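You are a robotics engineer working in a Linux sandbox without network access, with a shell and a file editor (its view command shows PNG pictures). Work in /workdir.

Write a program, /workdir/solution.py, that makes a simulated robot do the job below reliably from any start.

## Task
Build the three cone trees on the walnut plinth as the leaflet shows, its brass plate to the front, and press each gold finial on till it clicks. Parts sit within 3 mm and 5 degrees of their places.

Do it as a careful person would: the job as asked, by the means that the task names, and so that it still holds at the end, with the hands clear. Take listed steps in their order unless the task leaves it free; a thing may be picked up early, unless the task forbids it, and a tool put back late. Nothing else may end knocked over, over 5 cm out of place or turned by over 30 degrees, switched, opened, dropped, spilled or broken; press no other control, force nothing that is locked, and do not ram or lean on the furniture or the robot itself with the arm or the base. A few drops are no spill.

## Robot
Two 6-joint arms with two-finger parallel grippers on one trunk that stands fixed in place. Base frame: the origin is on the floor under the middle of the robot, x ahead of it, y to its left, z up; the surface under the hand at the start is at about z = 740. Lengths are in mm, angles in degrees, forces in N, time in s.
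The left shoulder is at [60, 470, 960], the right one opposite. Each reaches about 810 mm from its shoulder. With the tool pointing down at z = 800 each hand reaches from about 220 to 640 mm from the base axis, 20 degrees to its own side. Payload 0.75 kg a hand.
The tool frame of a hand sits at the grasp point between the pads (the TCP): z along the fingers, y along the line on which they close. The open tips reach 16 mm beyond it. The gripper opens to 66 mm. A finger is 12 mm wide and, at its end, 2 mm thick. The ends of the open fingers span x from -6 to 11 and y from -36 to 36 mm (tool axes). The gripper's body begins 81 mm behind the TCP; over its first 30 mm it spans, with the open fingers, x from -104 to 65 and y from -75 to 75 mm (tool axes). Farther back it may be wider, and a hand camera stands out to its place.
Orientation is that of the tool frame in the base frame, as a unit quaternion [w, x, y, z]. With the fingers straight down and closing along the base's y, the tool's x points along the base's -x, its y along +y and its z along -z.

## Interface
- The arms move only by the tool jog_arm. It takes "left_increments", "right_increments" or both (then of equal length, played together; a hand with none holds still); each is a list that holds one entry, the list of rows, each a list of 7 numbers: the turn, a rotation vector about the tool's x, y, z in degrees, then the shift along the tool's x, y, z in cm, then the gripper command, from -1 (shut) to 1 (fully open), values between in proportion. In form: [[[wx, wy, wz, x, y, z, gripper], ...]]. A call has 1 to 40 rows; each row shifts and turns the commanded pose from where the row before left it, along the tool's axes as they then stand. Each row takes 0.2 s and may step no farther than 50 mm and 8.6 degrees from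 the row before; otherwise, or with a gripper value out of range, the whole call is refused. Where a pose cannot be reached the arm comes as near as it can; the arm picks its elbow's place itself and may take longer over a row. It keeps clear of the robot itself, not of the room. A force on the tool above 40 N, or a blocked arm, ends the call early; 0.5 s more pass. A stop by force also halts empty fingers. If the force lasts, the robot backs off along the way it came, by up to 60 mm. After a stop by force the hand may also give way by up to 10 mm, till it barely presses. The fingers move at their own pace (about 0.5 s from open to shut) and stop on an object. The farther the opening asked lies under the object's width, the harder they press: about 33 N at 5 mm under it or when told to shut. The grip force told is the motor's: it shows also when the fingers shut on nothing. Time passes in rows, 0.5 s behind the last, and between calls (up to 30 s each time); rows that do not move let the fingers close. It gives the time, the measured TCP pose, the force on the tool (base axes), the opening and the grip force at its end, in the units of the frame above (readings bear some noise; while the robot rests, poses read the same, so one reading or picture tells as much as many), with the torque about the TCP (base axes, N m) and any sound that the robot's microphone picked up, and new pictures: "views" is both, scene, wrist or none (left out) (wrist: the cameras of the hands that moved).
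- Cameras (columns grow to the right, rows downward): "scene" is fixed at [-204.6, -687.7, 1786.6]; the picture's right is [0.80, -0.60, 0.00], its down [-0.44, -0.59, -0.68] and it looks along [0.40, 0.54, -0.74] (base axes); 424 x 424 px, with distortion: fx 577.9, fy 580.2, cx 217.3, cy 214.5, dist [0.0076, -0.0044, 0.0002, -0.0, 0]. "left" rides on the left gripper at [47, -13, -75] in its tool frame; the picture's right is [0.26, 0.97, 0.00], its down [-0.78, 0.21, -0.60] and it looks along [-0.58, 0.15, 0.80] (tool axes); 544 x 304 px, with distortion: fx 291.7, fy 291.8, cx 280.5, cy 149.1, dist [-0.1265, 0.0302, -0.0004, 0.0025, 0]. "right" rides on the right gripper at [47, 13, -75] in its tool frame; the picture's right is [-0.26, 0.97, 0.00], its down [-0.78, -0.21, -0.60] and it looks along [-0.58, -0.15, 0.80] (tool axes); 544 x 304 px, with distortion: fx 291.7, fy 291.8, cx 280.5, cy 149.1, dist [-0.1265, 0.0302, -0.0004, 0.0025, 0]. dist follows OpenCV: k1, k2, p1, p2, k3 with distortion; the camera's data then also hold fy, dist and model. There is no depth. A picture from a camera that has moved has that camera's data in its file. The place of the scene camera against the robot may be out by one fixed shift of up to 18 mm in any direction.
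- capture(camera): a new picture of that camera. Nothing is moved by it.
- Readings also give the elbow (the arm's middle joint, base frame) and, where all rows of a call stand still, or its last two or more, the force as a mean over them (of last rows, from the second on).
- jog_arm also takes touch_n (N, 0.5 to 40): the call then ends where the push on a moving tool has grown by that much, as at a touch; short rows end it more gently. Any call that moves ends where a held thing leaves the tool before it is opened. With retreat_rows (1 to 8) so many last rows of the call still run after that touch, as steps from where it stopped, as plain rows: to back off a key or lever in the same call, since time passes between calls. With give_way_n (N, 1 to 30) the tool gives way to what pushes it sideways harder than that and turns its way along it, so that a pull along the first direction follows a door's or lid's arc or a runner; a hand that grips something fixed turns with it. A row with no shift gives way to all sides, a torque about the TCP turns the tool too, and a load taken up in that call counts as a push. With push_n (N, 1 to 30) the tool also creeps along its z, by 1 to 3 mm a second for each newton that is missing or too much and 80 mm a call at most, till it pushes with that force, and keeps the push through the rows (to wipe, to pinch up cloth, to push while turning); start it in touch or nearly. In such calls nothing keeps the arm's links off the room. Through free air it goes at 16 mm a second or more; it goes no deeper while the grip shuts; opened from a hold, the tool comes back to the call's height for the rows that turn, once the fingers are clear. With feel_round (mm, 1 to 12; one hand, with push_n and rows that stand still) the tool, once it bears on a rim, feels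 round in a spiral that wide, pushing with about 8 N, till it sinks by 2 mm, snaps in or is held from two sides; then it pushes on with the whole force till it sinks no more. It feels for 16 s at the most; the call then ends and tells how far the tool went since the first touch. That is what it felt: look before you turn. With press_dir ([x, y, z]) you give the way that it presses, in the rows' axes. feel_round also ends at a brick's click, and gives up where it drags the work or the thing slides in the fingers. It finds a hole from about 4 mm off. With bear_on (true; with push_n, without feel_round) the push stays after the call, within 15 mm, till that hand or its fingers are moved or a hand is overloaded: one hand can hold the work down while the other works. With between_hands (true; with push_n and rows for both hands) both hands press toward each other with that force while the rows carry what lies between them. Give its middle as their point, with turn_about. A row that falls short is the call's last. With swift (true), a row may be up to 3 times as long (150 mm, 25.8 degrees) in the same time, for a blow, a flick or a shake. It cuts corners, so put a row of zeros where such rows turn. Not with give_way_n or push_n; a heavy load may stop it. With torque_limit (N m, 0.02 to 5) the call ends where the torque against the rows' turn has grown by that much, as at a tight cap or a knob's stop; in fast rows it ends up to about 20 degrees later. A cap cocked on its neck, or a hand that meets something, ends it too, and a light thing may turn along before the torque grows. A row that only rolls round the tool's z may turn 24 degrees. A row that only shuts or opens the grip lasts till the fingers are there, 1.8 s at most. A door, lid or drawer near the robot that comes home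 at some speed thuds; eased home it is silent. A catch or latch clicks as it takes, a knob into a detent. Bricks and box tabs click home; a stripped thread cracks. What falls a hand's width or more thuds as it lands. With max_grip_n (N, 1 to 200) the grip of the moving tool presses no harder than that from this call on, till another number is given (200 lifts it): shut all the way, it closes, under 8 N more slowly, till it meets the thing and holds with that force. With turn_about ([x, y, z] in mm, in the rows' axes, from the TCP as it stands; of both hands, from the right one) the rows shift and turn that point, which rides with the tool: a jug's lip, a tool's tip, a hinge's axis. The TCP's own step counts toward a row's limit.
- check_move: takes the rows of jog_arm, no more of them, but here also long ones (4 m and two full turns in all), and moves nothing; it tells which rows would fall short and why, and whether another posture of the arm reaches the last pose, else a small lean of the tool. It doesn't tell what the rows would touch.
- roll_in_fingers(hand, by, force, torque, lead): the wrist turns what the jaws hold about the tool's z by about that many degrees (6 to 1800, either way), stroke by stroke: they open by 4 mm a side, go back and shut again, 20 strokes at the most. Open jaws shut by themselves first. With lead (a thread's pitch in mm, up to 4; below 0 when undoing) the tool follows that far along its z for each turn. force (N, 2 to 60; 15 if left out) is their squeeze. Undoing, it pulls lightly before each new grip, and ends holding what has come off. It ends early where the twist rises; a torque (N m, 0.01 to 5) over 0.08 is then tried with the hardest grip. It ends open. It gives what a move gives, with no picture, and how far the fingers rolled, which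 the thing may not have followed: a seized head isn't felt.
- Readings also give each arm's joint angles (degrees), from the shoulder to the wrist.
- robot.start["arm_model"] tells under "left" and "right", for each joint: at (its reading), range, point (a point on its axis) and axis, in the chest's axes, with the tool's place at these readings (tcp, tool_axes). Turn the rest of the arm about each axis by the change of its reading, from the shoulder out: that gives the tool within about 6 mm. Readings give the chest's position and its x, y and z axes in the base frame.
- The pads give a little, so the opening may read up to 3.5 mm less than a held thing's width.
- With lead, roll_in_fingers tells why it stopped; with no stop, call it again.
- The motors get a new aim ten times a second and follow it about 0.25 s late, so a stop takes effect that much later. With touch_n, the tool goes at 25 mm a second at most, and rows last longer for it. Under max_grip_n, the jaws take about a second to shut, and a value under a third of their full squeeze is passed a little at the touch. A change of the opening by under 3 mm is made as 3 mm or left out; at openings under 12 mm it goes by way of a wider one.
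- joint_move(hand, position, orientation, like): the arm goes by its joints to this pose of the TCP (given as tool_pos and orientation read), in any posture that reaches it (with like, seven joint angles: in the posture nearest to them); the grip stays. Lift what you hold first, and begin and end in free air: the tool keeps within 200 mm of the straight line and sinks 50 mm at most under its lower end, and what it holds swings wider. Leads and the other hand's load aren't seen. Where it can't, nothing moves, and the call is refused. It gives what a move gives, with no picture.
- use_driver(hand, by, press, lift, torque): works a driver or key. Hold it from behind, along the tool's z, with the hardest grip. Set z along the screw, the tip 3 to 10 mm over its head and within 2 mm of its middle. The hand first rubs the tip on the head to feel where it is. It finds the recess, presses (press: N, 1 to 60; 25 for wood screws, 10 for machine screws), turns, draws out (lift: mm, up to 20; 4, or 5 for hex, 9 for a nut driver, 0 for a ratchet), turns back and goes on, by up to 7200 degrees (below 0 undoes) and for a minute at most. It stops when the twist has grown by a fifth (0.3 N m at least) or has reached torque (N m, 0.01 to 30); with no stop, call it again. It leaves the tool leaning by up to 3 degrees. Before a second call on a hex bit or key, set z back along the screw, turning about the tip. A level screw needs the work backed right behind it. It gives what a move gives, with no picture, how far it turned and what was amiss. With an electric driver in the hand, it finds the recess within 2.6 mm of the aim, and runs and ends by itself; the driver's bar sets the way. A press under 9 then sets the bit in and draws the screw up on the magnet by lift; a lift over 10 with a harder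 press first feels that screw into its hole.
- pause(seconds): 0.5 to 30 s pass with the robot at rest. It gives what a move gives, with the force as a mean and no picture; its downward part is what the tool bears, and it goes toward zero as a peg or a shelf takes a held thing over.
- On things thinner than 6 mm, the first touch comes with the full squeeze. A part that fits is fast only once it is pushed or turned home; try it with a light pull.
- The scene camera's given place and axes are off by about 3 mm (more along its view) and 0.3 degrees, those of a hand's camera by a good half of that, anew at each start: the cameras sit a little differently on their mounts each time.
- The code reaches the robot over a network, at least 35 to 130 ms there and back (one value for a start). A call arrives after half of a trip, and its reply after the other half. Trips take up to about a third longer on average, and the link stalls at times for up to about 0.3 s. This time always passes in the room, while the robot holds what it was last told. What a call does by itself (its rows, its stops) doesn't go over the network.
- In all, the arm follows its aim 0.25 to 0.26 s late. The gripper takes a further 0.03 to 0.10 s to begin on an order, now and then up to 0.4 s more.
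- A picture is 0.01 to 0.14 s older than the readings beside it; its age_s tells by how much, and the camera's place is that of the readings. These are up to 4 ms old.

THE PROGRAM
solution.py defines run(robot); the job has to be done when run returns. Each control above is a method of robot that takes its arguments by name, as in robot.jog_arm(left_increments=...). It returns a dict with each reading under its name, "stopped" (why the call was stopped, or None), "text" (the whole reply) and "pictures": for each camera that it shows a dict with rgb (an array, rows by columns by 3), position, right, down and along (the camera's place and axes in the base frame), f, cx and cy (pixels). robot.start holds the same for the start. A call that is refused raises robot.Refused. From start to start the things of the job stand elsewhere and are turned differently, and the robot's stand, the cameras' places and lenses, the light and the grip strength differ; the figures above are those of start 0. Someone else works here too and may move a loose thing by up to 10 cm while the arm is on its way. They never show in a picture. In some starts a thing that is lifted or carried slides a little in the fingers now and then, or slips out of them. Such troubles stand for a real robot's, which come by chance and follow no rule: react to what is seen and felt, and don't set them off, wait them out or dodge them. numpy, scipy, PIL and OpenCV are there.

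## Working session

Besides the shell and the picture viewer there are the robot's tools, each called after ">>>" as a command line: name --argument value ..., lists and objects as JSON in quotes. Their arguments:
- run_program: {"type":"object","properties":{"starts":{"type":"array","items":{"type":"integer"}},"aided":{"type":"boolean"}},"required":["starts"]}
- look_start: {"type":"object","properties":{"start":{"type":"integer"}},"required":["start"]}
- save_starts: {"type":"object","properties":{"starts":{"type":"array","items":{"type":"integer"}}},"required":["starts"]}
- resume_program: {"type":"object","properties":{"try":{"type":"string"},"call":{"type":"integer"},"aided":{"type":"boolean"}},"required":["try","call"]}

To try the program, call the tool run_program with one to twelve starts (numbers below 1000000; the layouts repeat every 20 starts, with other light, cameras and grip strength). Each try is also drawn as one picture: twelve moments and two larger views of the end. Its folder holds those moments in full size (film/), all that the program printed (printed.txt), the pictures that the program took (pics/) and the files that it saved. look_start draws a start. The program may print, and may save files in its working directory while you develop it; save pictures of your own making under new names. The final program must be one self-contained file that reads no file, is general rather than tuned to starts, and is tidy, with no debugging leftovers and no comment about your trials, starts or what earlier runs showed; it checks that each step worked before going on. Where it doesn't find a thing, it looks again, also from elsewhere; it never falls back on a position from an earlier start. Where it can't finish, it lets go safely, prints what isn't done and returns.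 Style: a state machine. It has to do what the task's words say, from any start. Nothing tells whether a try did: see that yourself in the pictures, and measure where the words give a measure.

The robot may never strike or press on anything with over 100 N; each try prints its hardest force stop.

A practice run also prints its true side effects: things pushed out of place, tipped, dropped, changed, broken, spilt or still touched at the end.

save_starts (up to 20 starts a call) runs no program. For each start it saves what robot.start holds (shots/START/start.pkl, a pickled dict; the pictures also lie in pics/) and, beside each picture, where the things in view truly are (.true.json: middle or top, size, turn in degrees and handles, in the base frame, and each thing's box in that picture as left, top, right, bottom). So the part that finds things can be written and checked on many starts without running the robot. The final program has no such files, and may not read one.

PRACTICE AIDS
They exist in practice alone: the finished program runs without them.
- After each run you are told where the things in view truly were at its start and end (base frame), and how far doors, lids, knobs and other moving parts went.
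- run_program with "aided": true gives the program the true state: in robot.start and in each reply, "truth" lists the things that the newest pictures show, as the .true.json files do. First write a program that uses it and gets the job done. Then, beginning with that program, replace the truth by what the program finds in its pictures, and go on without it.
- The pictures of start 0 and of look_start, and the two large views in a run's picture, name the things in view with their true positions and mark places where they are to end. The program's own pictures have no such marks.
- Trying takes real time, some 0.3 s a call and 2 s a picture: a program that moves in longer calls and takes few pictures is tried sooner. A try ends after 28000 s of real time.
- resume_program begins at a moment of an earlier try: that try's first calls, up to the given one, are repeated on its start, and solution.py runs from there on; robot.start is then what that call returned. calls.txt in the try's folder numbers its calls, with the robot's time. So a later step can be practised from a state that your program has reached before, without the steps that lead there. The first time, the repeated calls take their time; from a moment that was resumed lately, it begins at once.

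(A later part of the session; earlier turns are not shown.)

```bash
cd /workdir && cat src/70_job.py
```

```text
# ----------------------------------------------------------------------------- the job

# Poses of the right hand (azimuth, lean, x, y, z); the left hand's are their mirror images.
PARK = (0, 0, 280, -480, 1070)
SURVEY = [(10, -10, 240, -470, 1040), (0, -20, 330, -310, 1070), (-70, -10, 480, -160, 1020),
          (20, -10, 220, -130, 1040), (60, 0, 280, -140, 1070), (60, -10, 310, -210, 1070),
          (90, -10, 300, -160, 1040), (120, -40, 350, -140, 1040), (120, 0, 460, -160, 1040),
          (90, 0, 470, -500, 1070), (110, -20, 300, -500, 1020)]
SHOW, WATCH = (45, 35, 345, -20, 1020), (45, 35, 255, -70, 1095)
SURVEY_PLAY = np.array([25, 8, 45, 45, 20])
# Parts with much play are centred while they still hang free, and slide the last bit by themselves.
LET_GO_OVER_SEAT = {"cone": 1.5, "collar": 5.0}
RELAY_COST = 7.0
MOST_TROUBLES = 16
MOST_PRESSES = 3
MOST_TOURS = 3
MOST_NUDGES = 14
NUDGE_FROM = 2.0
TOLERANCE = 3.0
SIDES = ("right", "middle", "left")


def posture(kin, azimuth, lean, x, y, z):
    return kin.joints(attitude(kin.side * azimuth, lean), np.array([x, kin.side * y, z], float))


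@dataclasses.dataclass
class Move:
    """A part's way: which hand takes it and how, and to which tree or resting pose it goes."""

    hand: Hand
    part: Part
    rot: np.ndarray
    opening: float
    tree: int = None
    rest: Pose = None
    near: np.ndarray = None
    views: list = None
    failures: int = 0
    at_tree: bool = False


class Job:
    """The state machine: each state is a method that returns the next."""

    def __init__(self, robot):
        self.hands = [Hand(robot, "left"), Hand(robot, "right")]
        self.scene = self.move = self.hold = None
        self.troubles = self.nudges = 0
        self.relays = self.tours = 0  # Both count from the last change to a tree.
        self.askew = []
        self.presses = [0, 0, 0]
        self.rng = np.random.default_rng(0)

    def run(self):
        state = self.calibrate
        while state is not None:
            try:
                state = state()
            except Trouble as trouble:
                print("trouble:", trouble)
                self.troubles += 1
                state = self.recover if self.troubles <= MOST_TROUBLES + 4 else self.abandon if self.hold else None
        self.report()

    def report(self):
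        """Prints what is not done."""
        trees = self.scene.trees if self.scene else [[], [], []]
        for tree, (side, parts) in enumerate(zip(SIDES, trees)):
            if len(parts) < len(LEAFLET):
                print(f"not done: the {side} tree lacks", ", ".join(step[tree].name for step in LEAFLET[len(parts):]))
            elif tree not in self.scene.clicked:
                print(f"not done: the {side} tree's finial has not clicked")
        for tree, part in self.scene.askew(TOLERANCE) if self.scene else []:
            print(f"not done: the {SIDES[tree]} tree's {part.kind.name} stands off its place")

    # ------------------------------------------------------------------------- getting about

    def other(self, hand):
        return self.hands[hand is self.hands[0]]

    def obstacles(self, hand, parked=True):
        other = self.other(hand)
        q = posture(other.kin, *PARK) if parked else other.q
        return (self.scene.things() if self.scene else []) + ROBOT_BODY + arm_blocks(other.kin, q)

    def load_of(self, hand):
        return self.hold.load if self.hold and self.hold.hand is hand else None

    def space(self, hand):
        return Space(hand.kin, self.obstacles(hand, parked=False), hand.opening, self.load_of(hand))

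    def look(self, hand):
        return self.hold.look() if self.load_of(hand) else hand.look()

    def go(self, hand, q):
        if np.abs(q - hand.q).max() < 2:
            return
        for margin in (20, 10, 4):
            corners = self.space(hand).route(hand.q, q, margin)
            if corners is not None:
                return hand.travel(corners)
        raise Trouble(f"no free way for the {hand.name} hand")

    def park(self, hand):
        self.go(hand, posture(hand.kin, *PARK))

    def tour(self, look):
        """What look gives at each hand's survey poses, which shift after a tour in vain."""
        sights = []
        for hand in self.hands:
            self.park(hand)
        for hand in self.hands:
            for pose in SURVEY:
                shifts = self.rng.uniform(-1, 1, (8, 5)) * SURVEY_PLAY * min(self.tours, 1)
                options = [q for q in (posture(hand.kin, *(pose + shift)) for shift in shifts) if not np.isnan(q).any()]
                options = [q for q in options if self.space(hand).room(q[None])[0] > 24]
                if options:
                    self.go(hand, options[0])
                    sights.append((hand, look(hand)))
            self.park(hand)
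        self.tours += 1
        return sights

    def look_round(self, hand, marks, near, ignoring):
        """Views of some marks from two sides, taken close to a posture."""
        views = []
        self.park(self.other(hand))
        for q in vantages(self.space(hand), hand.view.from_tool(), marks, near, ignoring + [self.scene.plinth], self.rng):
            self.go(hand, q)
            views.append(self.look(hand))
        return views

    def gauge(self, hold):
        """Has the other hand see from the side how a rod sits in the fingers: its foot may be out of its own hand's sight."""
        hand, other = hold.hand, self.other(hold.hand)
        self.go(hand, posture(hand.kin, *SHOW))
        self.go(other, posture(other.kin, *WATCH))
        other.set_opening(FULL_OPENING)
        own, side = hand.look(), other.look()
        side.screens += own.screens
        pose, support = fit_pose(hold.kind.shape, hold.pose(), [own, side], (3, 3, 3, 4, 4, 0), hold.kind.grip)
        if support > LEAST_SUPPORT["rod"]:
            hold.gripped = pose.within(*own.tool)
        self.park(other)
        hold.look()

    def come_before(self, move):
        self.park(self.other(move.hand))
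        place = grip_pose(self.scene, move.part, move.rot)[0]
        self.go(move.hand, move.hand.joints(move.rot, place - STAND_OFF * move.rot[:, 2]))
        move.hand.set_opening(move.opening)

    def close_on(self, move):
        """Comes down on a part and closes the fingers."""
        hand, part, rot = move.hand, move.part, move.rot
        place = grip_pose(self.scene, part, rot)[0]
        for up, back in ((0.7, 18), (1, 0), (0.4, 0), (0, 0)):
            hand.slide(rot, place + up * DESCENT * UP - back * rot[:, 2])
        hand.settle(rot, place, 2.0, 2)
        hand.set_opening(0, rest=5, max_grip_n=part.kind.force)
        hold = Hold(hand, part)
        if not hold.firm():
            raise Trouble(f"the fingers missed the {part.kind.name}")
        return hold

    def let_go(self, move):
        """Opens the fingers and draws back."""
        move.hand.relax()
        move.hand.set_opening(move.part.kind.opening, rest=3)
        self.hold = None
        rot, pos = move.hand.pose()
        move.hand.slide(rot, pos - STAND_OFF * rot[:, 2], rest=1)

    # ------------------------------------------------------------------------- planning

    def hover(self, hand, load, seat, entry):
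        """The tool's rotation for bringing a load into a pose, and the posture in which it hangs over the entry."""
        cost, rot = best_seating(hand.kin, self.obstacles(hand), load, seat, entry, least=0.5)
        if cost == np.inf:
            raise Trouble(f"no room to put the {load.kind.name} in its place")
        return rot, hand.joints(rot, entry + HOVER * UP - rot @ load.pose.foot)

    def resting_place(self, hand, load, lying, onward=lambda part: 0.0):
        """The best free pose on the board to leave a load in; onward gives the cost of going on from there."""
        board, kind, things = self.scene.board, load.kind, self.obstacles(hand)
        least, best = np.inf, None
        for x, y, azimuth, drop in self.rng.uniform((-150, -330, 0, -20), (150, 330, 360, 9), (400 if lying else 150, 4)):
            drop = max(drop, 0)
            spot = board.middle + board.rot @ [x, y, 4 + drop]
            left = Part(kind, kind.lying(spot, azimuth) if lying else Pose(spot))
            if gaps(left.surface(), things).min() > 22:
                cost = best_seating(hand.kin, things, load, left.pose, left.pose.foot)[0] + 3 * drop
                cost += onward(left) if cost < least else 0
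                if cost < least:
                    least, best = cost, left.pose
        if best is None:
            raise Trouble(f"no spot to put the {kind.name} down")
        return best

    def plan_move(self, parts, kinds):
        """The easiest of the moves that take loose parts to the trees, directly or by way of the board."""
        scene, ways = self.scene, list(itertools.product(self.hands, LEANS))

        def picks_of(part, numbers):
            return [best_pick(hand.kin, self.obstacles(hand), scene, part, lean) for hand, lean in (ways[i] for i in numbers)]

        def seat_cost(tree, hand, lean):
            things = [thing for thing in self.obstacles(hand) if thing not in parts]
            cost = best_seating(hand.kin, things, planned_load(kinds[tree], lean), *scene.way_onto(tree))[0]
            return cost + abs(lean - LEANS[0]) / 12

        picks = {part: picks_of(part, range(len(ways))) for part in parts}
        pick_costs = {part: np.array([pick[0] for pick in picks[part]]) for part in parts}
        seat_costs = {tree: np.array([seat_cost(tree, *way) for way in ways]) for tree in kinds}
        pairs = [(part, tree) for part in parts for tree, kind in kinds.items()
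                 if part.kind.name == kind.name and scene.threaded_on(part) in (None, tree)]
        direct = {(part, tree): (pick_costs[part] + seat_costs[tree]).min() for part, tree in pairs}
        relayed = {(part, tree): pick_costs[part].min() + seat_costs[tree].min() + RELAY_COST * 3 ** self.relays
                   + 50 * (part.kind.role == "rod" and part.stands()) for part, tree in pairs}
        costs = {pair: min(direct[pair], relayed[pair], 200) for pair in pairs}
        orders = itertools.permutations(parts + [None] * (len(kinds) - len(parts)))
        order = min(orders, key=lambda order: sum(costs.get(pair, 1000) for pair in zip(order, kinds)))
        part, tree = min(zip(order, kinds), key=lambda pair: costs.get(pair, 1000) - 100 * (
            pair in costs and scene.threaded_on(pair[0]) is not None))
        if costs.get((part, tree), 200) == 200:
            raise Trouble(f"no {kinds[tree].role} can be reached")
        part.kind = kinds[tree]
        if direct[part, tree] <= relayed[part, tree]:
            way = (pick_costs[part] + seat_costs[tree]).argmin()
            return Move(ways[way][0], part, *picks[part][way][1:], tree=tree)
        lying = not part.stands() or part.kind.role == "rod"
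        way, takers = pick_costs[part].argmin(), np.argsort(seat_costs[tree])[:8 if lying else 2]
        move = Move(ways[way][0], part, *picks[part][way][1:])
        move.rest = self.resting_place(move.hand, self.coming_load(move), lying, lambda left: min(
            pick[0] + seat_costs[tree][i] for i, pick in zip(takers, picks_of(left, takers))))
        self.relays += 1
        return move

    def coming_load(self, move):
        return Part(move.part.kind, move.part.pose.within(move.rot, grip_pose(self.scene, move.part, move.rot)[0]))

    def plan_press(self, tree):
        finial = self.scene.trees[tree][-1]
        ways = [best_press(hand.kin, self.obstacles(hand), finial) for hand in self.hands]
        way = np.argmin([cost for cost, _ in ways])
        if ways[way][0] == np.inf:
            raise Trouble("a finial cannot be reached")
        return Move(self.hands[way], finial, ways[way][1], FULL_OPENING, tree=tree)

    def plan_nudge(self, tree, part):
        ways = list(itertools.product(self.hands, LEANS))
        picks = [best_pick(hand.kin, self.obstacles(hand), self.scene, part, lean) for hand, lean in ways]
        way = np.argmin([pick[0] + lean / 30 for pick, (_, lean) in zip(picks, ways)])
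        if picks[way][0] == np.inf:
            raise Trouble(f"a {part.kind.name} cannot be reached")
        return Move(ways[way][0], part, *picks[way][1:], tree=tree)

    # ------------------------------------------------------------------------- states

    def calibrate(self):
        """Looks the table over, finds the arms' errors from those pictures, and then the parts."""
        pictures = self.tour(Hand.picture)
        for hand in self.hands:
            hand.fix_mount()
        for hand in self.hands:
            hand.kin.cal = CAL_START.copy()
        views = [HandView(picture, hand.kin, hand.opening) for hand, picture in pictures]
        holes = Calibration(views).solve()
        for (hand, _), view in zip(pictures, views):
            hand.view = view
        self.scene = Scene(holes, Plan(views, *TABLE_AREA))
        return self.choose

    def survey(self):
        """Looks the table over again."""
        scene, move, held = self.scene, self.move, self.hold and self.hold.load
        plan = Plan([view for _, view in self.tour(self.look)], *TABLE_AREA)
        scene.see_trees(plan)
        scene.take_stock(plan, held)
        if held:
            return self.carry
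        lost = move and move.at_tree and scene.missing(move.part.kind.role)
        return self.inspect if lost and self.tours < MOST_TOURS else self.choose

    def choose(self):
        """Picks the next move of the leaflet's present step."""
        scene, kinds = self.scene, self.scene.wanted()
        self.move = None
        for tree, parts in enumerate(scene.trees):
            if len(parts) == len(LEAFLET) and tree not in scene.clicked and self.presses[tree] < MOST_PRESSES:
                self.presses[tree] += 1
                self.move = self.plan_press(tree)
                return self.press
        if not kinds:
            return self.review
        role = next(iter(kinds.values())).role
        if role == "cone" and len(kinds) == 3 and not self.tours:
            return self.survey  # The close fits may have shifted the plinth.
        parts = [part for part in scene.loose if part.kind.role == role]
        if len(parts) < len(kinds) and self.tours < (2 if parts else MOST_TOURS):
            raise Trouble(f"a {role} was not found")
        if not parts:
            return self.finish
        self.move = self.plan_move(parts, kinds)
        in_the_way = scene.threaded_on(self.move.part) is not None
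        return self.approach if self.move.tree is None or in_the_way else self.sight

    def sight(self):
        """Measures the top of the tree from two sides, with the hand that is going to work there."""
        scene, move, hand, tree = self.scene, self.move, self.move.hand, self.move.tree
        seat, top = scene.way_onto(tree)
        move.near = self.hover(hand, self.load_of(hand) or self.coming_load(move), seat, top)[1]
        marks = top + np.vstack([[0, 0, 0], 11 * RING[::8]] + [[0, 0, 7], [0, 0, -12], [0, 0, -22]] * bool(scene.trees[tree]))
        move.views = self.look_round(hand, marks, move.near, scene.trees[tree])
        scene.see_top(tree, move.views)
        return self.mate if self.hold else self.approach

    def approach(self):
        """Brings the hand before the part and measures it from there."""
        hand, part = self.move.hand, self.move.part
        self.come_before(self.move)
        spread = (2, 2, 0.5, 0.5, 0.5, 0) if part.stands() else (2, 2, 0.5, 1, 1, 4)
        pose, support = fit_pose(part.kind.shape, part.pose, [hand.look()], spread, part.kind.grip)
        if support < LEAST_SUPPORT[part.kind.role]:
            raise Trouble(f"the {part.kind.name} is no longer where it was")
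        part.pose = pose
        return self.grasp

    def grasp(self):
        """Takes the part and lifts it."""
        scene, part, hold = self.scene, self.move.part, self.close_on(self.move)
        scene.loose.remove(part)
        self.hold, foot, tree = hold, hold.pose().foot, scene.threaded_on(part)
        if tree is not None:
            hold.rise(max(scene.way_onto(tree)[1][2] + HOVER, foot[2] + 10))
        elif part.kind.role == "rod" and part.stands():
            hold.rise(foot[2] + LIFT)
        else:
            hold.move(foot + LIFT * UP, step=8.0)
        return self.carry

    def carry(self):
        """Sees how the part sits in the fingers."""
        move, hold, before = self.move, self.hold, self.hold.gripped
        hold.look()
        if not hold.firm():
            raise Trouble(f"the {hold.kind.name} has slipped")
        if hold.kind.role == "rod" and (move.failures or hold.gripped is not before):
            self.gauge(hold)
        return self.leave if move.tree is None else self.mate if move.views else self.sight

    def mate(self):
        """Threads the part onto its tree and lowers it."""
        scene, hold, hand, tree = self.scene, self.hold, self.hold.hand, self.move.tree
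        role = hold.kind.role
        hold.rot, q = self.hover(hand, hold.load, *scene.way_onto(tree))
        self.go(hand, q)
        self.move.at_tree, hand.clicked = True, False
        view = hold.check()
        if role == "finial":
            scene.see_top(tree, self.move.views + [view])
        seat, entry = scene.way_onto(tree)
        end = seat.foot + LET_GO_OVER_SEAT.get(role, 0) * UP
        if role in LET_GO_OVER_SEAT:
            start = entry + 5 * UP
            hold.move(start)
        else:
            start = hold.enter(entry)
        if role in ("spool", "disc"):
            start = hold.enter(entry - TENON_LENGTH * UP)
        if role == "finial":
            hold.sink(start, start - 3 * UP, 2.5, 2)
        elif hold.set_down(start, end) > (12 if role == "rod" else 5):
            raise Trouble(f"the {hold.kind.name} did not go all the way down")
        if role in LET_GO_OVER_SEAT:
            hold.centre(end)
        return self.release

    def leave(self):
        """Puts the part down on the board, or a rod back into the rack."""
        hold, rest = self.hold, self.move.rest
        slot = hold.kind.role == "rod" and rest.axis[2] > 0.7
        entry = rest.foot + 25 * slot * UP
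        hold.rot, q = self.hover(hold.hand, hold.load, rest, entry)
        self.go(hold.hand, q)
        hold.check(rest.axis)
        hold.set_down(hold.enter(entry) if slot else entry + HOVER * UP, rest.foot)
        return self.release

    def release(self):
        """Lets the part go."""
        move = self.move
        self.let_go(move)
        if move.tree is not None:
            return self.inspect
        self.scene.loose.append(Part(move.part.kind, move.rest))
        return self.choose

    def inspect(self):
        """Looks whether the part sits on its tree as it should; in doubt also from other sides."""
        scene, move, hand, tree, kind = self.scene, self.move, self.move.hand, self.move.tree, self.move.part.kind
        loose = [part for part in scene.loose if part is not move.part]
        supposed = [Part(kind, pose) for pose in scene.places_on(tree, kind)]
        scene.loose, views = loose + supposed, [hand.look()]
        part = scene.see_placed(tree, kind, views)
        if not (part and scene.sits(tree, part, views)):
            middle = (part or supposed[0]).pose.at(kind.grip)
            marks = middle + np.vstack([[0, 0, 0], kind.width / 2 * RING[::8], 35 * UP * (kind.role == "cone")])
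            views += self.look_round(hand, marks, move.near, scene.trees[tree] + supposed)
            part = scene.see_placed(tree, kind, views)
        scene.loose = loose
        if part is None:
            raise Trouble(f"the {kind.name} is not on its tree")
        if not scene.sits(tree, part, views):
            scene.loose.append(part)
            self.troubles += 1
            return self.choose if self.troubles <= MOST_TROUBLES else self.finish
        scene.trees[tree].append(part)
        if kind.role == "finial" and hand.clicked:
            scene.clicked.add(tree)
        self.relays = self.tours = 0
        return self.choose

    def press(self):
        """Presses a finial home with the palm."""
        scene, move, hand, finial, rot = self.scene, self.move, self.move.hand, self.move.part, self.move.rot
        self.park(self.other(hand))
        move.near = hand.joints(rot, press_pose(finial, rot) - PRESS_STAND_OFF * rot[:, 2])
        self.go(hand, move.near)
        hand.set_opening(move.opening)
        scene.loose.append(scene.trees[move.tree].pop())
        move.at_tree, hand.clicked = True, False
        finial.pose, support = fit_pose(FINIAL, finial.pose, [hand.look()], (2.5, 2.5, 1, 1, 1, 0), BALL)
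        if support > LEAST_SUPPORT["finial"]:
            place = press_pose(finial, rot)
            upright = place + (scene.holes[move.tree] - finial.middle()) * [1, 1, 0]
            for above in (18, 13, 8):
                hand.slide(rot, place + above * UP)
            hand.slide(rot, (place + upright) / 2 + 3 * UP)
            hand.bear_down(rot, upright, PALM)
            hand.slide(rot, upright + 14 * UP, step=4.0)
            hand.slide(rot, place - PRESS_STAND_OFF * rot[:, 2], rest=1)
        return self.inspect

    def review(self):
        """Has the finished trees surveyed, and what stands off its hole straightened, till nothing does."""
        if not self.tours:
            return self.survey
        self.askew = self.scene.askew(NUDGE_FROM)
        return self.straighten if self.askew and self.nudges < MOST_NUDGES else self.finish

    def straighten(self):
        """Takes hold of a cone or finial on its tree and brings it right over the hole."""
        tree, part = self.askew.pop(0)
        self.nudges, self.tours = self.nudges + 1, 0
        self.move = self.plan_nudge(tree, part)
        self.come_before(self.move)
        hold = self.close_on(self.move)
        hold.centre(self.scene.holes[tree] * [1, 1, 0] + (hold.pose().foot[2] + 1) * UP)
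        self.let_go(self.move)
        return self.straighten if self.askew else self.review

    def back_off(self, hand):
        """Takes a hand straight out of where it works: up if it holds a part, else open and backward."""
        hand.send([], rest=3)
        if self.hold and not self.hold.firm():
            self.hold = None
        if self.hold is None:
            hand.set_opening(self.move.opening, rest=3)
        rot, pos = hand.pose()
        close = self.space(hand).room(hand.q[None])[0] < 12
        if close and self.hold:
            self.hold.rot, foot = rot, self.hold.pose().foot
            tree = self.scene.threaded_on(Part(self.hold.kind, self.hold.pose()))
            clear = BOARD_TOP + LIFT if tree is None else self.scene.way_onto(tree)[1][2] + HOVER
            self.hold.rise(max(clear, foot[2] + 5))
        elif close:
            hand.slide(rot, pos - STAND_OFF * rot[:, 2])
        rot, pos = hand.pose()
        shifts = np.array([up * UP - back * rot[:, 2] for up in (110, 70) for back in (0, 40, 80)])
        _, gap = self.space(hand).along(rot, pos + np.linspace(0.25, 1, 4)[:, None] * shifts[:, None])
        if pos[2] < 900 and gap.max() > 8 and self.hold is None:
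            hand.slide(rot, pos + shifts[np.argmax(gap > 8)], step=20.0)

    def recover(self):
        """Gets clear after a trouble, and then tries again, puts the part down or looks about."""
        move, last = self.move, self.troubles > MOST_TROUBLES
        if self.hold and move.at_tree and move.hand.clicked:
            return self.release
        if move:
            self.back_off(move.hand)
            move.failures, move.views = move.failures + 1, None
        if self.hold and (last or move.failures > 2):
            part, rod = move.part, self.hold.kind.role == "rod"
            if rod and part.stands() and self.scene.threaded_on(part) is None:
                move.rest = part.pose
            else:
                move.rest = self.resting_place(move.hand, self.hold.load, rod or not part.stands())
            move.tree, move.at_tree = None, False
            return self.carry
        if last:
            return self.finish
        if self.hold and move.failures == 1:
            return self.carry
        return self.survey if self.scene else self.calibrate

    def abandon(self):
        """Lowers a part that could not be put anywhere till it bears on something, and lets it go there."""
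        hold, hand = self.hold, self.hold.hand
        height = self.space(hand).measure(hand.q[None])[1][0] - TABLE_TOP
        self.hold, hold.rot, foot = None, hand.pose()[0], hold.pose().foot
        with contextlib.suppress(Trouble):
            hold.sink(foot, foot - height * UP, 8, 2)
        self.let_go(self.move)
        return self.finish

    def finish(self):
        for hand in self.hands:
            self.park(hand)


def run(robot):
    Job(robot).run()
```

```bash
cd /workdir && cat src/50_hand.py src/55_scene.py
```

```text
# ----------------------------------------------------------------------------- moving a hand

FRICTION = np.array([0.17, 0.37, 0.42, 0.16, 0.25, 0.18])
STIFFNESS = np.radians([43.0, 265.0, 227.0, 10.0, 37.0, 10.4])
# How far the joints give under the arm's weight when the upper arm, and when the forearm, is level.
DROOP = np.array([[0, 1.08, 0, 0, 0, 0], [0, 0.80, 0.37, 0, 0, 0]])
FULL_OPENING = 66.0
SLIDE = 3.0
PUSHES = (11, 17, 22, 26, 29)


class Hand:
    """Moves one arm. Each command leads the joints by the angles that weight and friction take up."""

    def __init__(self, robot, name):
        self.robot, self.name = robot, name
        self.kin = Kinematics(1 if name == "right" else -1)
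        self.grip = 1.0
        self.lead = self.sense = self.sliding = np.zeros(6)
        self.clicked = False
        self.mounts = []
        self.view = None
        self.read(robot.start)

    def read(self, reply):
        self.reply = reply
        w, x, y, z = reply[self.name + "_orientation"]
        self.told = Rotation.from_quat([x, y, z, w]).as_matrix(), np.array(reply[self.name + "_tool_pos"], float)
        self.q = self.kin.read_joints(*self.told)
        if np.isnan(self.q).any():
            self.q = np.delete(np.array(reply[self.name + "_joint angles"], float), 2)
        self.opening = float(reply[self.name + "_opening"])
        self.heard = "".join(line for line in reply["text"].splitlines() if line.startswith("heard"))
        self.clicked |= "snap" in self.heard or "click" in self.heard

    def pose(self):
        return self.kin.pose(self.q)

    def picture(self):
        """A new picture; each also tells once more how the camera is given to sit on the tool."""
        picture = self.robot.capture(camera=self.name)["pictures"][self.name]
        view, (rot, pos) = View(picture), self.told
        self.mounts.append((rot.T @ view.rot, (view.eye - pos) @ rot))
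        return picture

    def fix_mount(self):
        rots, places = zip(*self.mounts)
        self.kin.mount = Rotation.from_matrix(rots).mean().as_matrix(), np.mean(places, 0)

    def look(self):
        self.view = HandView(self.picture(), self.kin, self.opening)
        self.q = self.view.q
        return self.view

    def friction(self, q):
        """The shoulder's friction grows with the arm's reach."""
        reach = np.linalg.norm((self.kin.chain(q)[1] - self.kin.shoulder)[:2])
        return FRICTION + np.array([0, 0.00163 * reach, 0, 0, 0, 0])

    def rows_to(self, aims):
        """The rows that lead from the last command through some sets of joint angles."""
        track = [self.q + self.lead]
        for aim in aims:
            rot, pos = self.kin.read_pose(np.array([track[-1], aim]))
            size = max(np.linalg.norm(pos[1] - pos[0]) / 42, np.linalg.norm(turn_of(rot[0].T @ rot[1])) / 7.5)
            track += list(np.linspace(track[-1], aim, int(size) + 2)[1:])
        track = np.array(track)
        slopes = np.column_stack([track[:, 1] + UPPER_BEND, track[:, 1] + track[:, 2]])
        rot, pos = self.kin.read_pose(track - np.sin(np.radians(slopes)) @ DROOP)
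        return [[*turn_of(rot[i].T @ rot[i + 1]), *((pos[i + 1] - pos[i]) @ rot[i] / 10), self.grip]
                for i in range(len(track) - 1)]

    def send(self, aims, rest=0, **options):
        """Commands the joint angles in turn, and then so many rows of rest."""
        rows = np.array(self.rows_to(aims) + [[0, 0, 0, 0, 0, 0, self.grip]] * rest, float).tolist()
        before, command = self.q, aims[-1] if len(aims) else self.q + self.lead
        for i in range(0, len(rows), 40):
            try:
                self.read(self.robot.jog_arm(**{self.name + "_increments": [rows[i:i + 40]]}, views="none", **options))
            except self.robot.Refused as refusal:
                raise Trouble(f"a move was refused: {refusal}") from refusal
            stop = self.reply["stopped"] or "out of reach" * ("out of reach" in self.reply["text"])
            if stop:
                self.lead = self.sliding = np.zeros(6)
                raise Trouble(f"the {self.name} arm stopped early: {stop}")
        self.lead = command - self.q
        self.sliding = self.sense * (self.sense * (self.q - before) * JOINT_LEVERS > SLIDE)

    def make_up(self, share, expected=0.0):
        """Has the next commands make up for a share of the joints' lag that friction doesn't explain."""
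        lag, friction = self.lead - expected, self.friction(self.q)
        explained = np.where(self.sliding != 0, self.sliding * friction, np.clip(lag, -friction, friction))
        self.lead = self.lead - share * (lag - explained)
        return share * (lag - explained)

    def aims_for(self, track):
        """The commands under which the joints follow a track of joint angles."""
        ways = np.diff(np.vstack([self.q, track]), axis=0) * JOINT_LEVERS
        senses = np.clip(ways * len(track) / 0.3, -1, 1)
        self.sense = np.trunc(senses[-1])
        return [q + sense * self.friction(q) for q, sense in zip(track, senses)]

    def joints(self, rot, pos):
        q = self.kin.joints(rot, pos)
        if np.isnan(q).any():
            raise Trouble(f"a place is out of the {self.name} arm's reach")
        return q

    def slide(self, rot, pos, step=12.0, free=True, **options):
        """Moves the tool along the straight way to a true pose; free tells that it meets nothing."""
        rot0, pos0 = self.pose()
        swing, length = turn_of(rot @ rot0.T), np.linalg.norm(pos - pos0)
        count = int(max(length / step, np.linalg.norm(swing) / 4)) + 1
        t = np.arange(1, count + 1)[:, None] / count
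        self.send(self.aims_for(self.joints(turn(t * swing) @ rot0, pos0 + t * (pos - pos0))), **options)
        if free:
            self.make_up(0.45 if length < 30 else 0.8)

    def settle(self, rot, pos, within, tries):
        """Corrects till the tool is at the pose."""
        for _ in range(tries):
            if np.linalg.norm(self.pose()[1] - pos) < within:
                break
            self.slide(rot, pos)

    def pushing(self, rot, pos, contact, force):
        """The command under which a point of the tool pushes down with that force, in that pose."""
        q = self.joints(rot, pos)
        rots, places = self.kin.pose(q + 0.01 * np.vstack([np.zeros(6), np.eye(6)]))
        heights = (places + rots @ contact)[:, 2] / 1000
        torques = force * (heights[0] - heights[1:]) / np.radians(0.01)
        return q + np.sign(self.joints(rot, pos - UP) - q) * self.friction(q) + torques / STIFFNESS

    def push(self, rot, pos, contact, forces):
        """Goes through some forces, a row for each, at the height at which the tool is."""
        self.send([self.pushing(rot, pos * [1, 1, 0] + self.pose()[1] * UP, contact, force) for force in forces])

    def bear_down(self, rot, pos, contact):
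        """Gives short pushes at a place, each harder than the last, till something is heard or the tool slides off."""
        self.push(rot, pos, contact, [1, 2])
        for force in PUSHES:
            now, place = self.pose()
            stray = place + now @ contact - pos - rot @ contact
            if self.clicked or self.heard or stray[2] < -10 or np.linalg.norm(stray[:2]) > 8:
                break
            self.push(rot, pos, contact, force * np.array([0.35, 0.7, 1, 1, 0.4, 0]))
        self.relax()

    def relax(self):
        """Stops pushing on whatever the tool touches."""
        count = int(np.linalg.norm(self.lead * JOINT_LEVERS) / 8) + 1
        self.send(np.linspace(self.q + self.lead, self.q, count + 1)[1:])

    def travel(self, corners):
        """Runs along straight lines in joint space, slowly at both ends."""
        corners = np.vstack([self.q, corners])
        fine = np.vstack([np.linspace(a, b, 60, endpoint=False) for a, b in zip(corners, corners[1:])] + [corners[-1]])
        rot, pos = self.kin.read_pose(fine)
        swing = np.linalg.norm(turn_of(np.swapaxes(rot[:-1], 1, 2) @ rot[1:]), axis=1)
        steps = np.maximum(np.linalg.norm(np.diff(pos, axis=0), axis=1), 5 * swing) + 1e-6
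        done = np.cumsum(steps) - steps / 2
        speed = np.minimum(32, 10 + 0.4 * np.minimum(done, steps.sum() - done))
        clock = np.concatenate([[0], np.cumsum(steps / speed)])
        ticks = np.linspace(0, clock[-1], int(clock[-1]) + 2)[1:]
        self.send(self.aims_for(np.column_stack([np.interp(ticks, clock, angles) for angles in fine.T])), rest=1)
        self.make_up(1.0)

    def set_opening(self, width, rest=2, **options):
        self.grip = float(np.clip(2 * width / FULL_OPENING - 1, -1, 1))
        self.send([], rest, **options)


# ----------------------------------------------------------------------------- the work place

ROBOT_BODY = [Block((0, 0, 810), (352, 1400, 50)), Block((60, 470, 900), (130, 130, 220)),
              Block((60, -470, 900), (130, 130, 220))]


# How far the rod's tip stands out of a cone that is right down, and how high other parts may sit.
PROTRUSION = 12.5
MOST_HEIGHT = {"rod": 4.0, "spool": 4.0, "disc": 4.0, "cone": 1.6, "collar": 6.0, "finial": 8.0}


def measured(shape, guess, views, spread):
    """The pose of a shape that has to be there, pivoted at its top."""
    pose, support = fit_pose(shape, guess, views, spread, shape.height)
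    if support < 0.3:
        raise Trouble("the tree was not seen")
    return pose


def tenon_in(cone, views):
    """The pose of the rod's tip that stands out of a cone, and how well the pictures bear it out."""
    guess = Pose(cone.top() + (PROTRUSION - TENON_LENGTH) * UP)
    return fit_pose(TENON, guess, views, (0.9, 0.9, 1.5, 0.5, 0.5, 0), TENON_LENGTH)


def collar_on(cone, views):
    """The pose of a collar on a cone, by the step in whiteness at its upper rim; None if there is none."""
    heights = np.arange(-54.0, -8)
    points = cone.top() + (10.5 - cone.kind.taper * heights)[:, None, None] * RING + heights[:, None, None] * UP
    whites, counts = np.zeros(len(heights)), np.zeros(len(heights))
    for view in views:
        seen = view.sees(points) & (RING @ unit((view.eye - cone.top()) * [1, 1, 0]) > 0.5)
        whites += (sample(view.light, view.project(points)).min(-1) * seen).sum(1)
        counts += seen.sum(1)
    whites, counts = (np.convolve(sums, np.ones(10), "valid") for sums in (whites, counts))
    bands, enough = whites / np.maximum(counts, 1), counts > 30
    steps = (bands[:-10] - bands[10:]) * enough[:-10] * enough[10:]
    rim = steps.argmax()
    return Pose(cone.top() + (heights[rim + 10] - COLLAR.height) * UP) if steps[rim] > 0.6 * (bands[rim] + 0.01) else None


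class Scene:
    """What is known of the table: the plinth with its trees, the loose parts and what else stands there."""

    def __init__(self, holes, plan):
        self.trees = [[], [], []]
        self.clicked = set()
        self.place_plinth(np.array(holes[:3]) * [1, 1, 0] + PLINTH_TOP * UP)
        self.take_stock(plan)

    def place_plinth(self, holes):
        self.holes, across = holes, unit(holes[2] - holes[0])
        self.plinth = Block(holes[1] - 14 * UP, (98, 328, 28), np.column_stack([np.cross(across, UP), across, UP]))
        for hole, parts in zip(holes, self.trees):
            for part in parts:
                part.pose = Pose(hole + part.kind.seat * UP)

    def see_trees(self, plan):
        """Measures the plinth afresh and, on finished trees, the parts that have play."""
        self.place_plinth(find_plinth(plan, self.plinth))
        for parts in [] if self.wanted() else self.trees:
            for part in parts[3], parts[5]:
                views = nearest_views(plan.views, part.pose.at(part.kind.grip), 8)
                part.pose = measured(part.kind.shape, part.pose, views, (2.2, 2.2, 0.5, 0.2, 0.2, 0))

    def askew(self, limit):
        """The parts, with their trees, that stand farther than that off their holes."""
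        return [(tree, part) for tree, parts in enumerate(self.trees) for part in parts
                if np.linalg.norm((part.middle() - self.holes[tree])[:2]) > limit]

    def things(self):
        return [self.plinth, self.rack, self.leaflet] + self.loose + [part for tree in self.trees for part in tree]

    def floor_at(self, points):
        """The height of the table, board or plinth under some points."""
        over_board, over_plinth = (block.beyond(points)[..., :2].max(-1) < 0 for block in (self.board, self.plinth))
        return np.where(over_plinth, PLINTH_TOP, np.where(over_board, BOARD_TOP, TABLE_TOP))

    def step(self):
        """The leaflet's step that is under way."""
        return min(len(parts) for parts in self.trees)

    def wanted(self):
        """The kinds that this step still calls for, by their trees."""
        step = self.step()
        return {tree: LEAFLET[step][tree] for tree, parts in enumerate(self.trees) if len(parts) == step < len(LEAFLET)}

    def missing(self, role, held=None):
        """The kinds of that role whose parts are not held, built in or known to lie somewhere."""
        kinds = [kind for step in LEAFLET for kind in step if kind.role == role]
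        for part in self.things() + [held]:
            same = [kind for kind in kinds if isinstance(part, Part) and kind.name == part.kind.name]
            if same:
                kinds.remove(same[0])
        return kinds

    def take_stock(self, plan, held=None):
        """Finds the loose parts afresh."""
        self.board = find_board(plan)
        self.rack = find_rack(plan, self.plinth)
        self.leaflet = find_leaflet(plan, self.rack)
        self.loose = []
        self.loose += find_rods(plan, self.rack, self.missing("rod", held))
        for role in ("cone", "spool", "disc", "collar", "finial"):
            kinds = self.missing(role, held)
            for name in dict.fromkeys(kind.name for kind in kinds):
                same = [kind for kind in kinds if kind.name == name]
                self.loose += find_upright(plan, same[0], self.board, self.things(), len(same))
        for role in ("cone", "rod", "spool", "disc", "collar", "finial"):
            for kind in self.missing(role, held):
                self.loose += find_fallen(plan, kind, self.things())

    def way_onto(self, tree):
        """The pose in which a tree's next part belongs, and where its foot meets the tree on the way down."""
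        hole, parts = self.holes[tree], self.trees[tree]
        return Pose(hole + LEAFLET[len(parts)][tree].seat * UP), parts[0].top() if parts else hole

    def threaded_on(self, part):
        """The tree that a loose part hangs or stands on, or None."""
        offsets = part.pose.foot - self.holes
        trees = np.flatnonzero(np.hypot(offsets[:, 0], offsets[:, 1]) < 12)
        return int(trees[0]) if len(trees) and part.stands() else None

    def see_top(self, tree, views):
        """Measures, in close views, where the next part meets a tree: its hole, or its rod's tip."""
        parts, spread = self.trees[tree], (2.5, 2.5, 0.8, 0.8, 0.8, 0)
        if not parts:
            self.holes[tree] = measured(HOLE, Pose(self.holes[tree]), views, spread[:3] + (0, 0, 0)).foot
            return
        rod = parts[0]
        if len(parts) > 3:
            cone = parts[3]
            cone.pose = measured(cone.kind.shape, cone.pose, views, spread)
            tenon, support = tenon_in(cone, views)
            top = tenon.at(TENON_LENGTH) if support > 0.3 else cone.top() + PROTRUSION * UP
        else:
            guess = Pose(rod.top() - ROD_TOP.height * rod.pose.axis, rod.pose.axis)
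            top = measured(ROD_TOP, guess, views, spread).at(ROD_TOP.height)
        aside = (top - self.holes[tree]) * [1, 1, 0]
        self.holes[tree] += unit(aside) * max(np.linalg.norm(aside) - 4.5, 0)
        axis = unit(top - self.holes[tree] + 11 * UP)
        rod.pose = Pose(top - rod.kind.shape.height * axis, axis)

    def places_on(self, tree, kind):
        """The poses in which a part may have come to rest on a tree: in its place, or caught on the rod's shoulder."""
        seat, entry = self.way_onto(tree)
        return [seat] + [Pose(entry - TENON_LENGTH * UP)] * (kind.role in ("spool", "disc"))

    def see_placed(self, tree, kind, views):
        """The part of that kind, if close views show it on a tree."""
        if kind.role == "collar":
            pose = collar_on(self.trees[tree][3], views)
            return pose and Part(kind, pose)
        spread, pivot = ((1, 1, 1, 1, 1, 0), 11) if kind.role == "rod" else ((2, 2, 2.5, 2, 2, 0), kind.grip)
        for guess in self.places_on(tree, kind):
            pose, support = fit_pose(kind.shape, guess, views, spread, pivot)
            if support > 0.33:
                return Part(kind, pose)
        return None

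    def sits(self, tree, part, views):
        """Whether a part that was seen on a tree is right down and upright."""
        role = part.kind.role
        height = part.pose.foot[2] - self.way_onto(tree)[0].foot[2]
        if role == "cone":
            tenon, support = tenon_in(part, views)
            height = part.top()[2] + PROTRUSION - tenon.at(TENON_LENGTH)[2] if support > 0.35 else height - 2
        return height < MOST_HEIGHT[role] and angle_between(part.pose.axis, UP) < (12 if role == "finial" else 6)


def gaps(points, things):
    """The distance of points from the nearest of some things, up to FAR."""
    flat = points.reshape(-1, 3)
    x, y, z = np.ascontiguousarray(flat.T)
    gap = np.full(len(flat), FAR)
    for thing in things:
        low, high = thing.bounds()
        near = np.flatnonzero((z < high[2] + FAR) & (y > low[1] - FAR) & (y < high[1] + FAR))
        near = near[(x[near] > low[0] - FAR) & (x[near] < high[0] + FAR)]
        if len(near):
            gap[near] = np.minimum(gap[near], thing.distance(flat[near]))
    return gap.reshape(points.shape[:-1])


def arm_blocks(kin, q):
    """Boxes round an arm's hand and forearm."""
    elbow, wrist, fore, _ = kin.chain(q)
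    rot, pos = kin.pose(q)
    return [Block(pos + rot @ [-22, 0, -115], (180, 150, 264), rot), Block((elbow + wrist) / 2, (100, 100, 400), fore)]


class Space:
    """How much room one hand has among the things, at a given opening and with its load."""

    def __init__(self, kin, things, opening, load=None):
        self.kin, self.things = kin, things
        self.fingers, self.body = gripper_points(round(opening), kin.side)
        if load is not None:
            self.fingers = np.vstack([self.fingers, load.surface()])

    def measure(self, q):
        """For each posture the least gap to any thing, and the lowest point of fingers and load."""
        rot, pos = self.kin.pose(q)
        elbow, wrist, _, _ = self.kin.chain(q)
        fingers, body = (points @ np.swapaxes(rot, 1, 2) + pos[:, None] for points in (self.fingers, self.body))
        forearm = wrist[:, None] + np.linspace(0, 0.8, 7)[:, None] * (elbow - wrist)[:, None]
        forearm = (forearm[:, :, None] + 45 * np.vstack([np.eye(3), -np.eye(3)])).reshape(len(q), -1, 3)
        gap = gaps(np.concatenate([fingers, body, forearm], 1), self.things).min(1)
        return np.minimum(gap, body[..., 2].min(1) - BOARD_TOP), fingers[..., 2].min(1)

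    def room(self, q):
        gap, lowest = self.measure(q)
        return np.minimum(gap, lowest - BOARD_TOP)

    def along(self, rots, places, floor=BOARD_TOP + 1):
        """For ways of tool poses (way, pose), the joint angles and each way's least gap; -1 if barred."""
        q = self.kin.joints(rots, places)
        fine = ((q > JOINT_LOW + 3) & (q < JOINT_HIGH - 3)).all((1, 2))
        least = np.full(len(q), -1.0)
        if fine.any():
            gap, lowest = (v.reshape(-1, q.shape[1]).min(1) for v in self.measure(q[fine].reshape(-1, 6)))
            least[fine] = np.where(lowest > floor, gap, -1)
        return q, least

    def route(self, start, goal, margin):
        """Corners of a free way in joint space, or None."""
        ends = np.array([start, goal])
        rots, places = self.kin.pose(ends)
        slack = np.minimum(self.room(ends), margin) - 1.5
        nodes = [ends, self.high_postures()]
        for rot, pos in zip(rots, places):
            inward = unit((self.kin.shoulder - pos) * [1, 1, 0])
            shifts = [up * UP + back * way for up in (0, 50, 110, 190, 270) for way in (-rot[:, 2], inward)
                      for back in (0, 60, 140)]
            nodes.append(self.kin.joints(rot, pos + np.unique(shifts, axis=0)))
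        nodes = np.vstack(nodes)
        nodes = np.vstack([ends, nodes[2:][~np.isnan(nodes[2:]).any(1)]])

        def free(q):
            reach = np.linalg.norm(self.kin.pose(q)[1][:, None] - places, axis=-1)
            return self.room(q) >= np.minimum((slack + 0.1 * reach).min(1), margin)

        nodes = nodes[free(nodes) | (np.arange(len(nodes)) < 2)]
        cost = np.linalg.norm((nodes[:, None] - nodes) * JOINT_LEVERS, axis=-1) + 25
        checked = set()
        for _ in range(250):
            before = dijkstra(cost, indices=1, return_predecessors=True)[1]
            if before[0] < 0:
                return None
            path = [0]
            while path[-1] != 1:
                path.append(before[path[-1]])
            for a, b in zip(path, path[1:]):
                if (a, b) not in checked:
                    t = np.linspace(0, 1, int(cost[a, b] / 12) + 2)[1:-1, None]
                    if not free(nodes[a] + t * (nodes[b] - nodes[a])).all():
                        cost[a, b] = cost[b, a] = 0
                        break
                    checked.add((a, b))
            else:
                return nodes[path[1:]]
        return None

    def high_postures(self):
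        azimuth, lean, x, y, z = np.random.default_rng(0).uniform(
            (-30, -10, 230, -480, 1000), (100, 50, 500, 60, 1150), (90, 5)).T
        side = self.kin.side
        return self.kin.joints(attitude(side * azimuth, lean), np.column_stack([x, side * y, z]))
```

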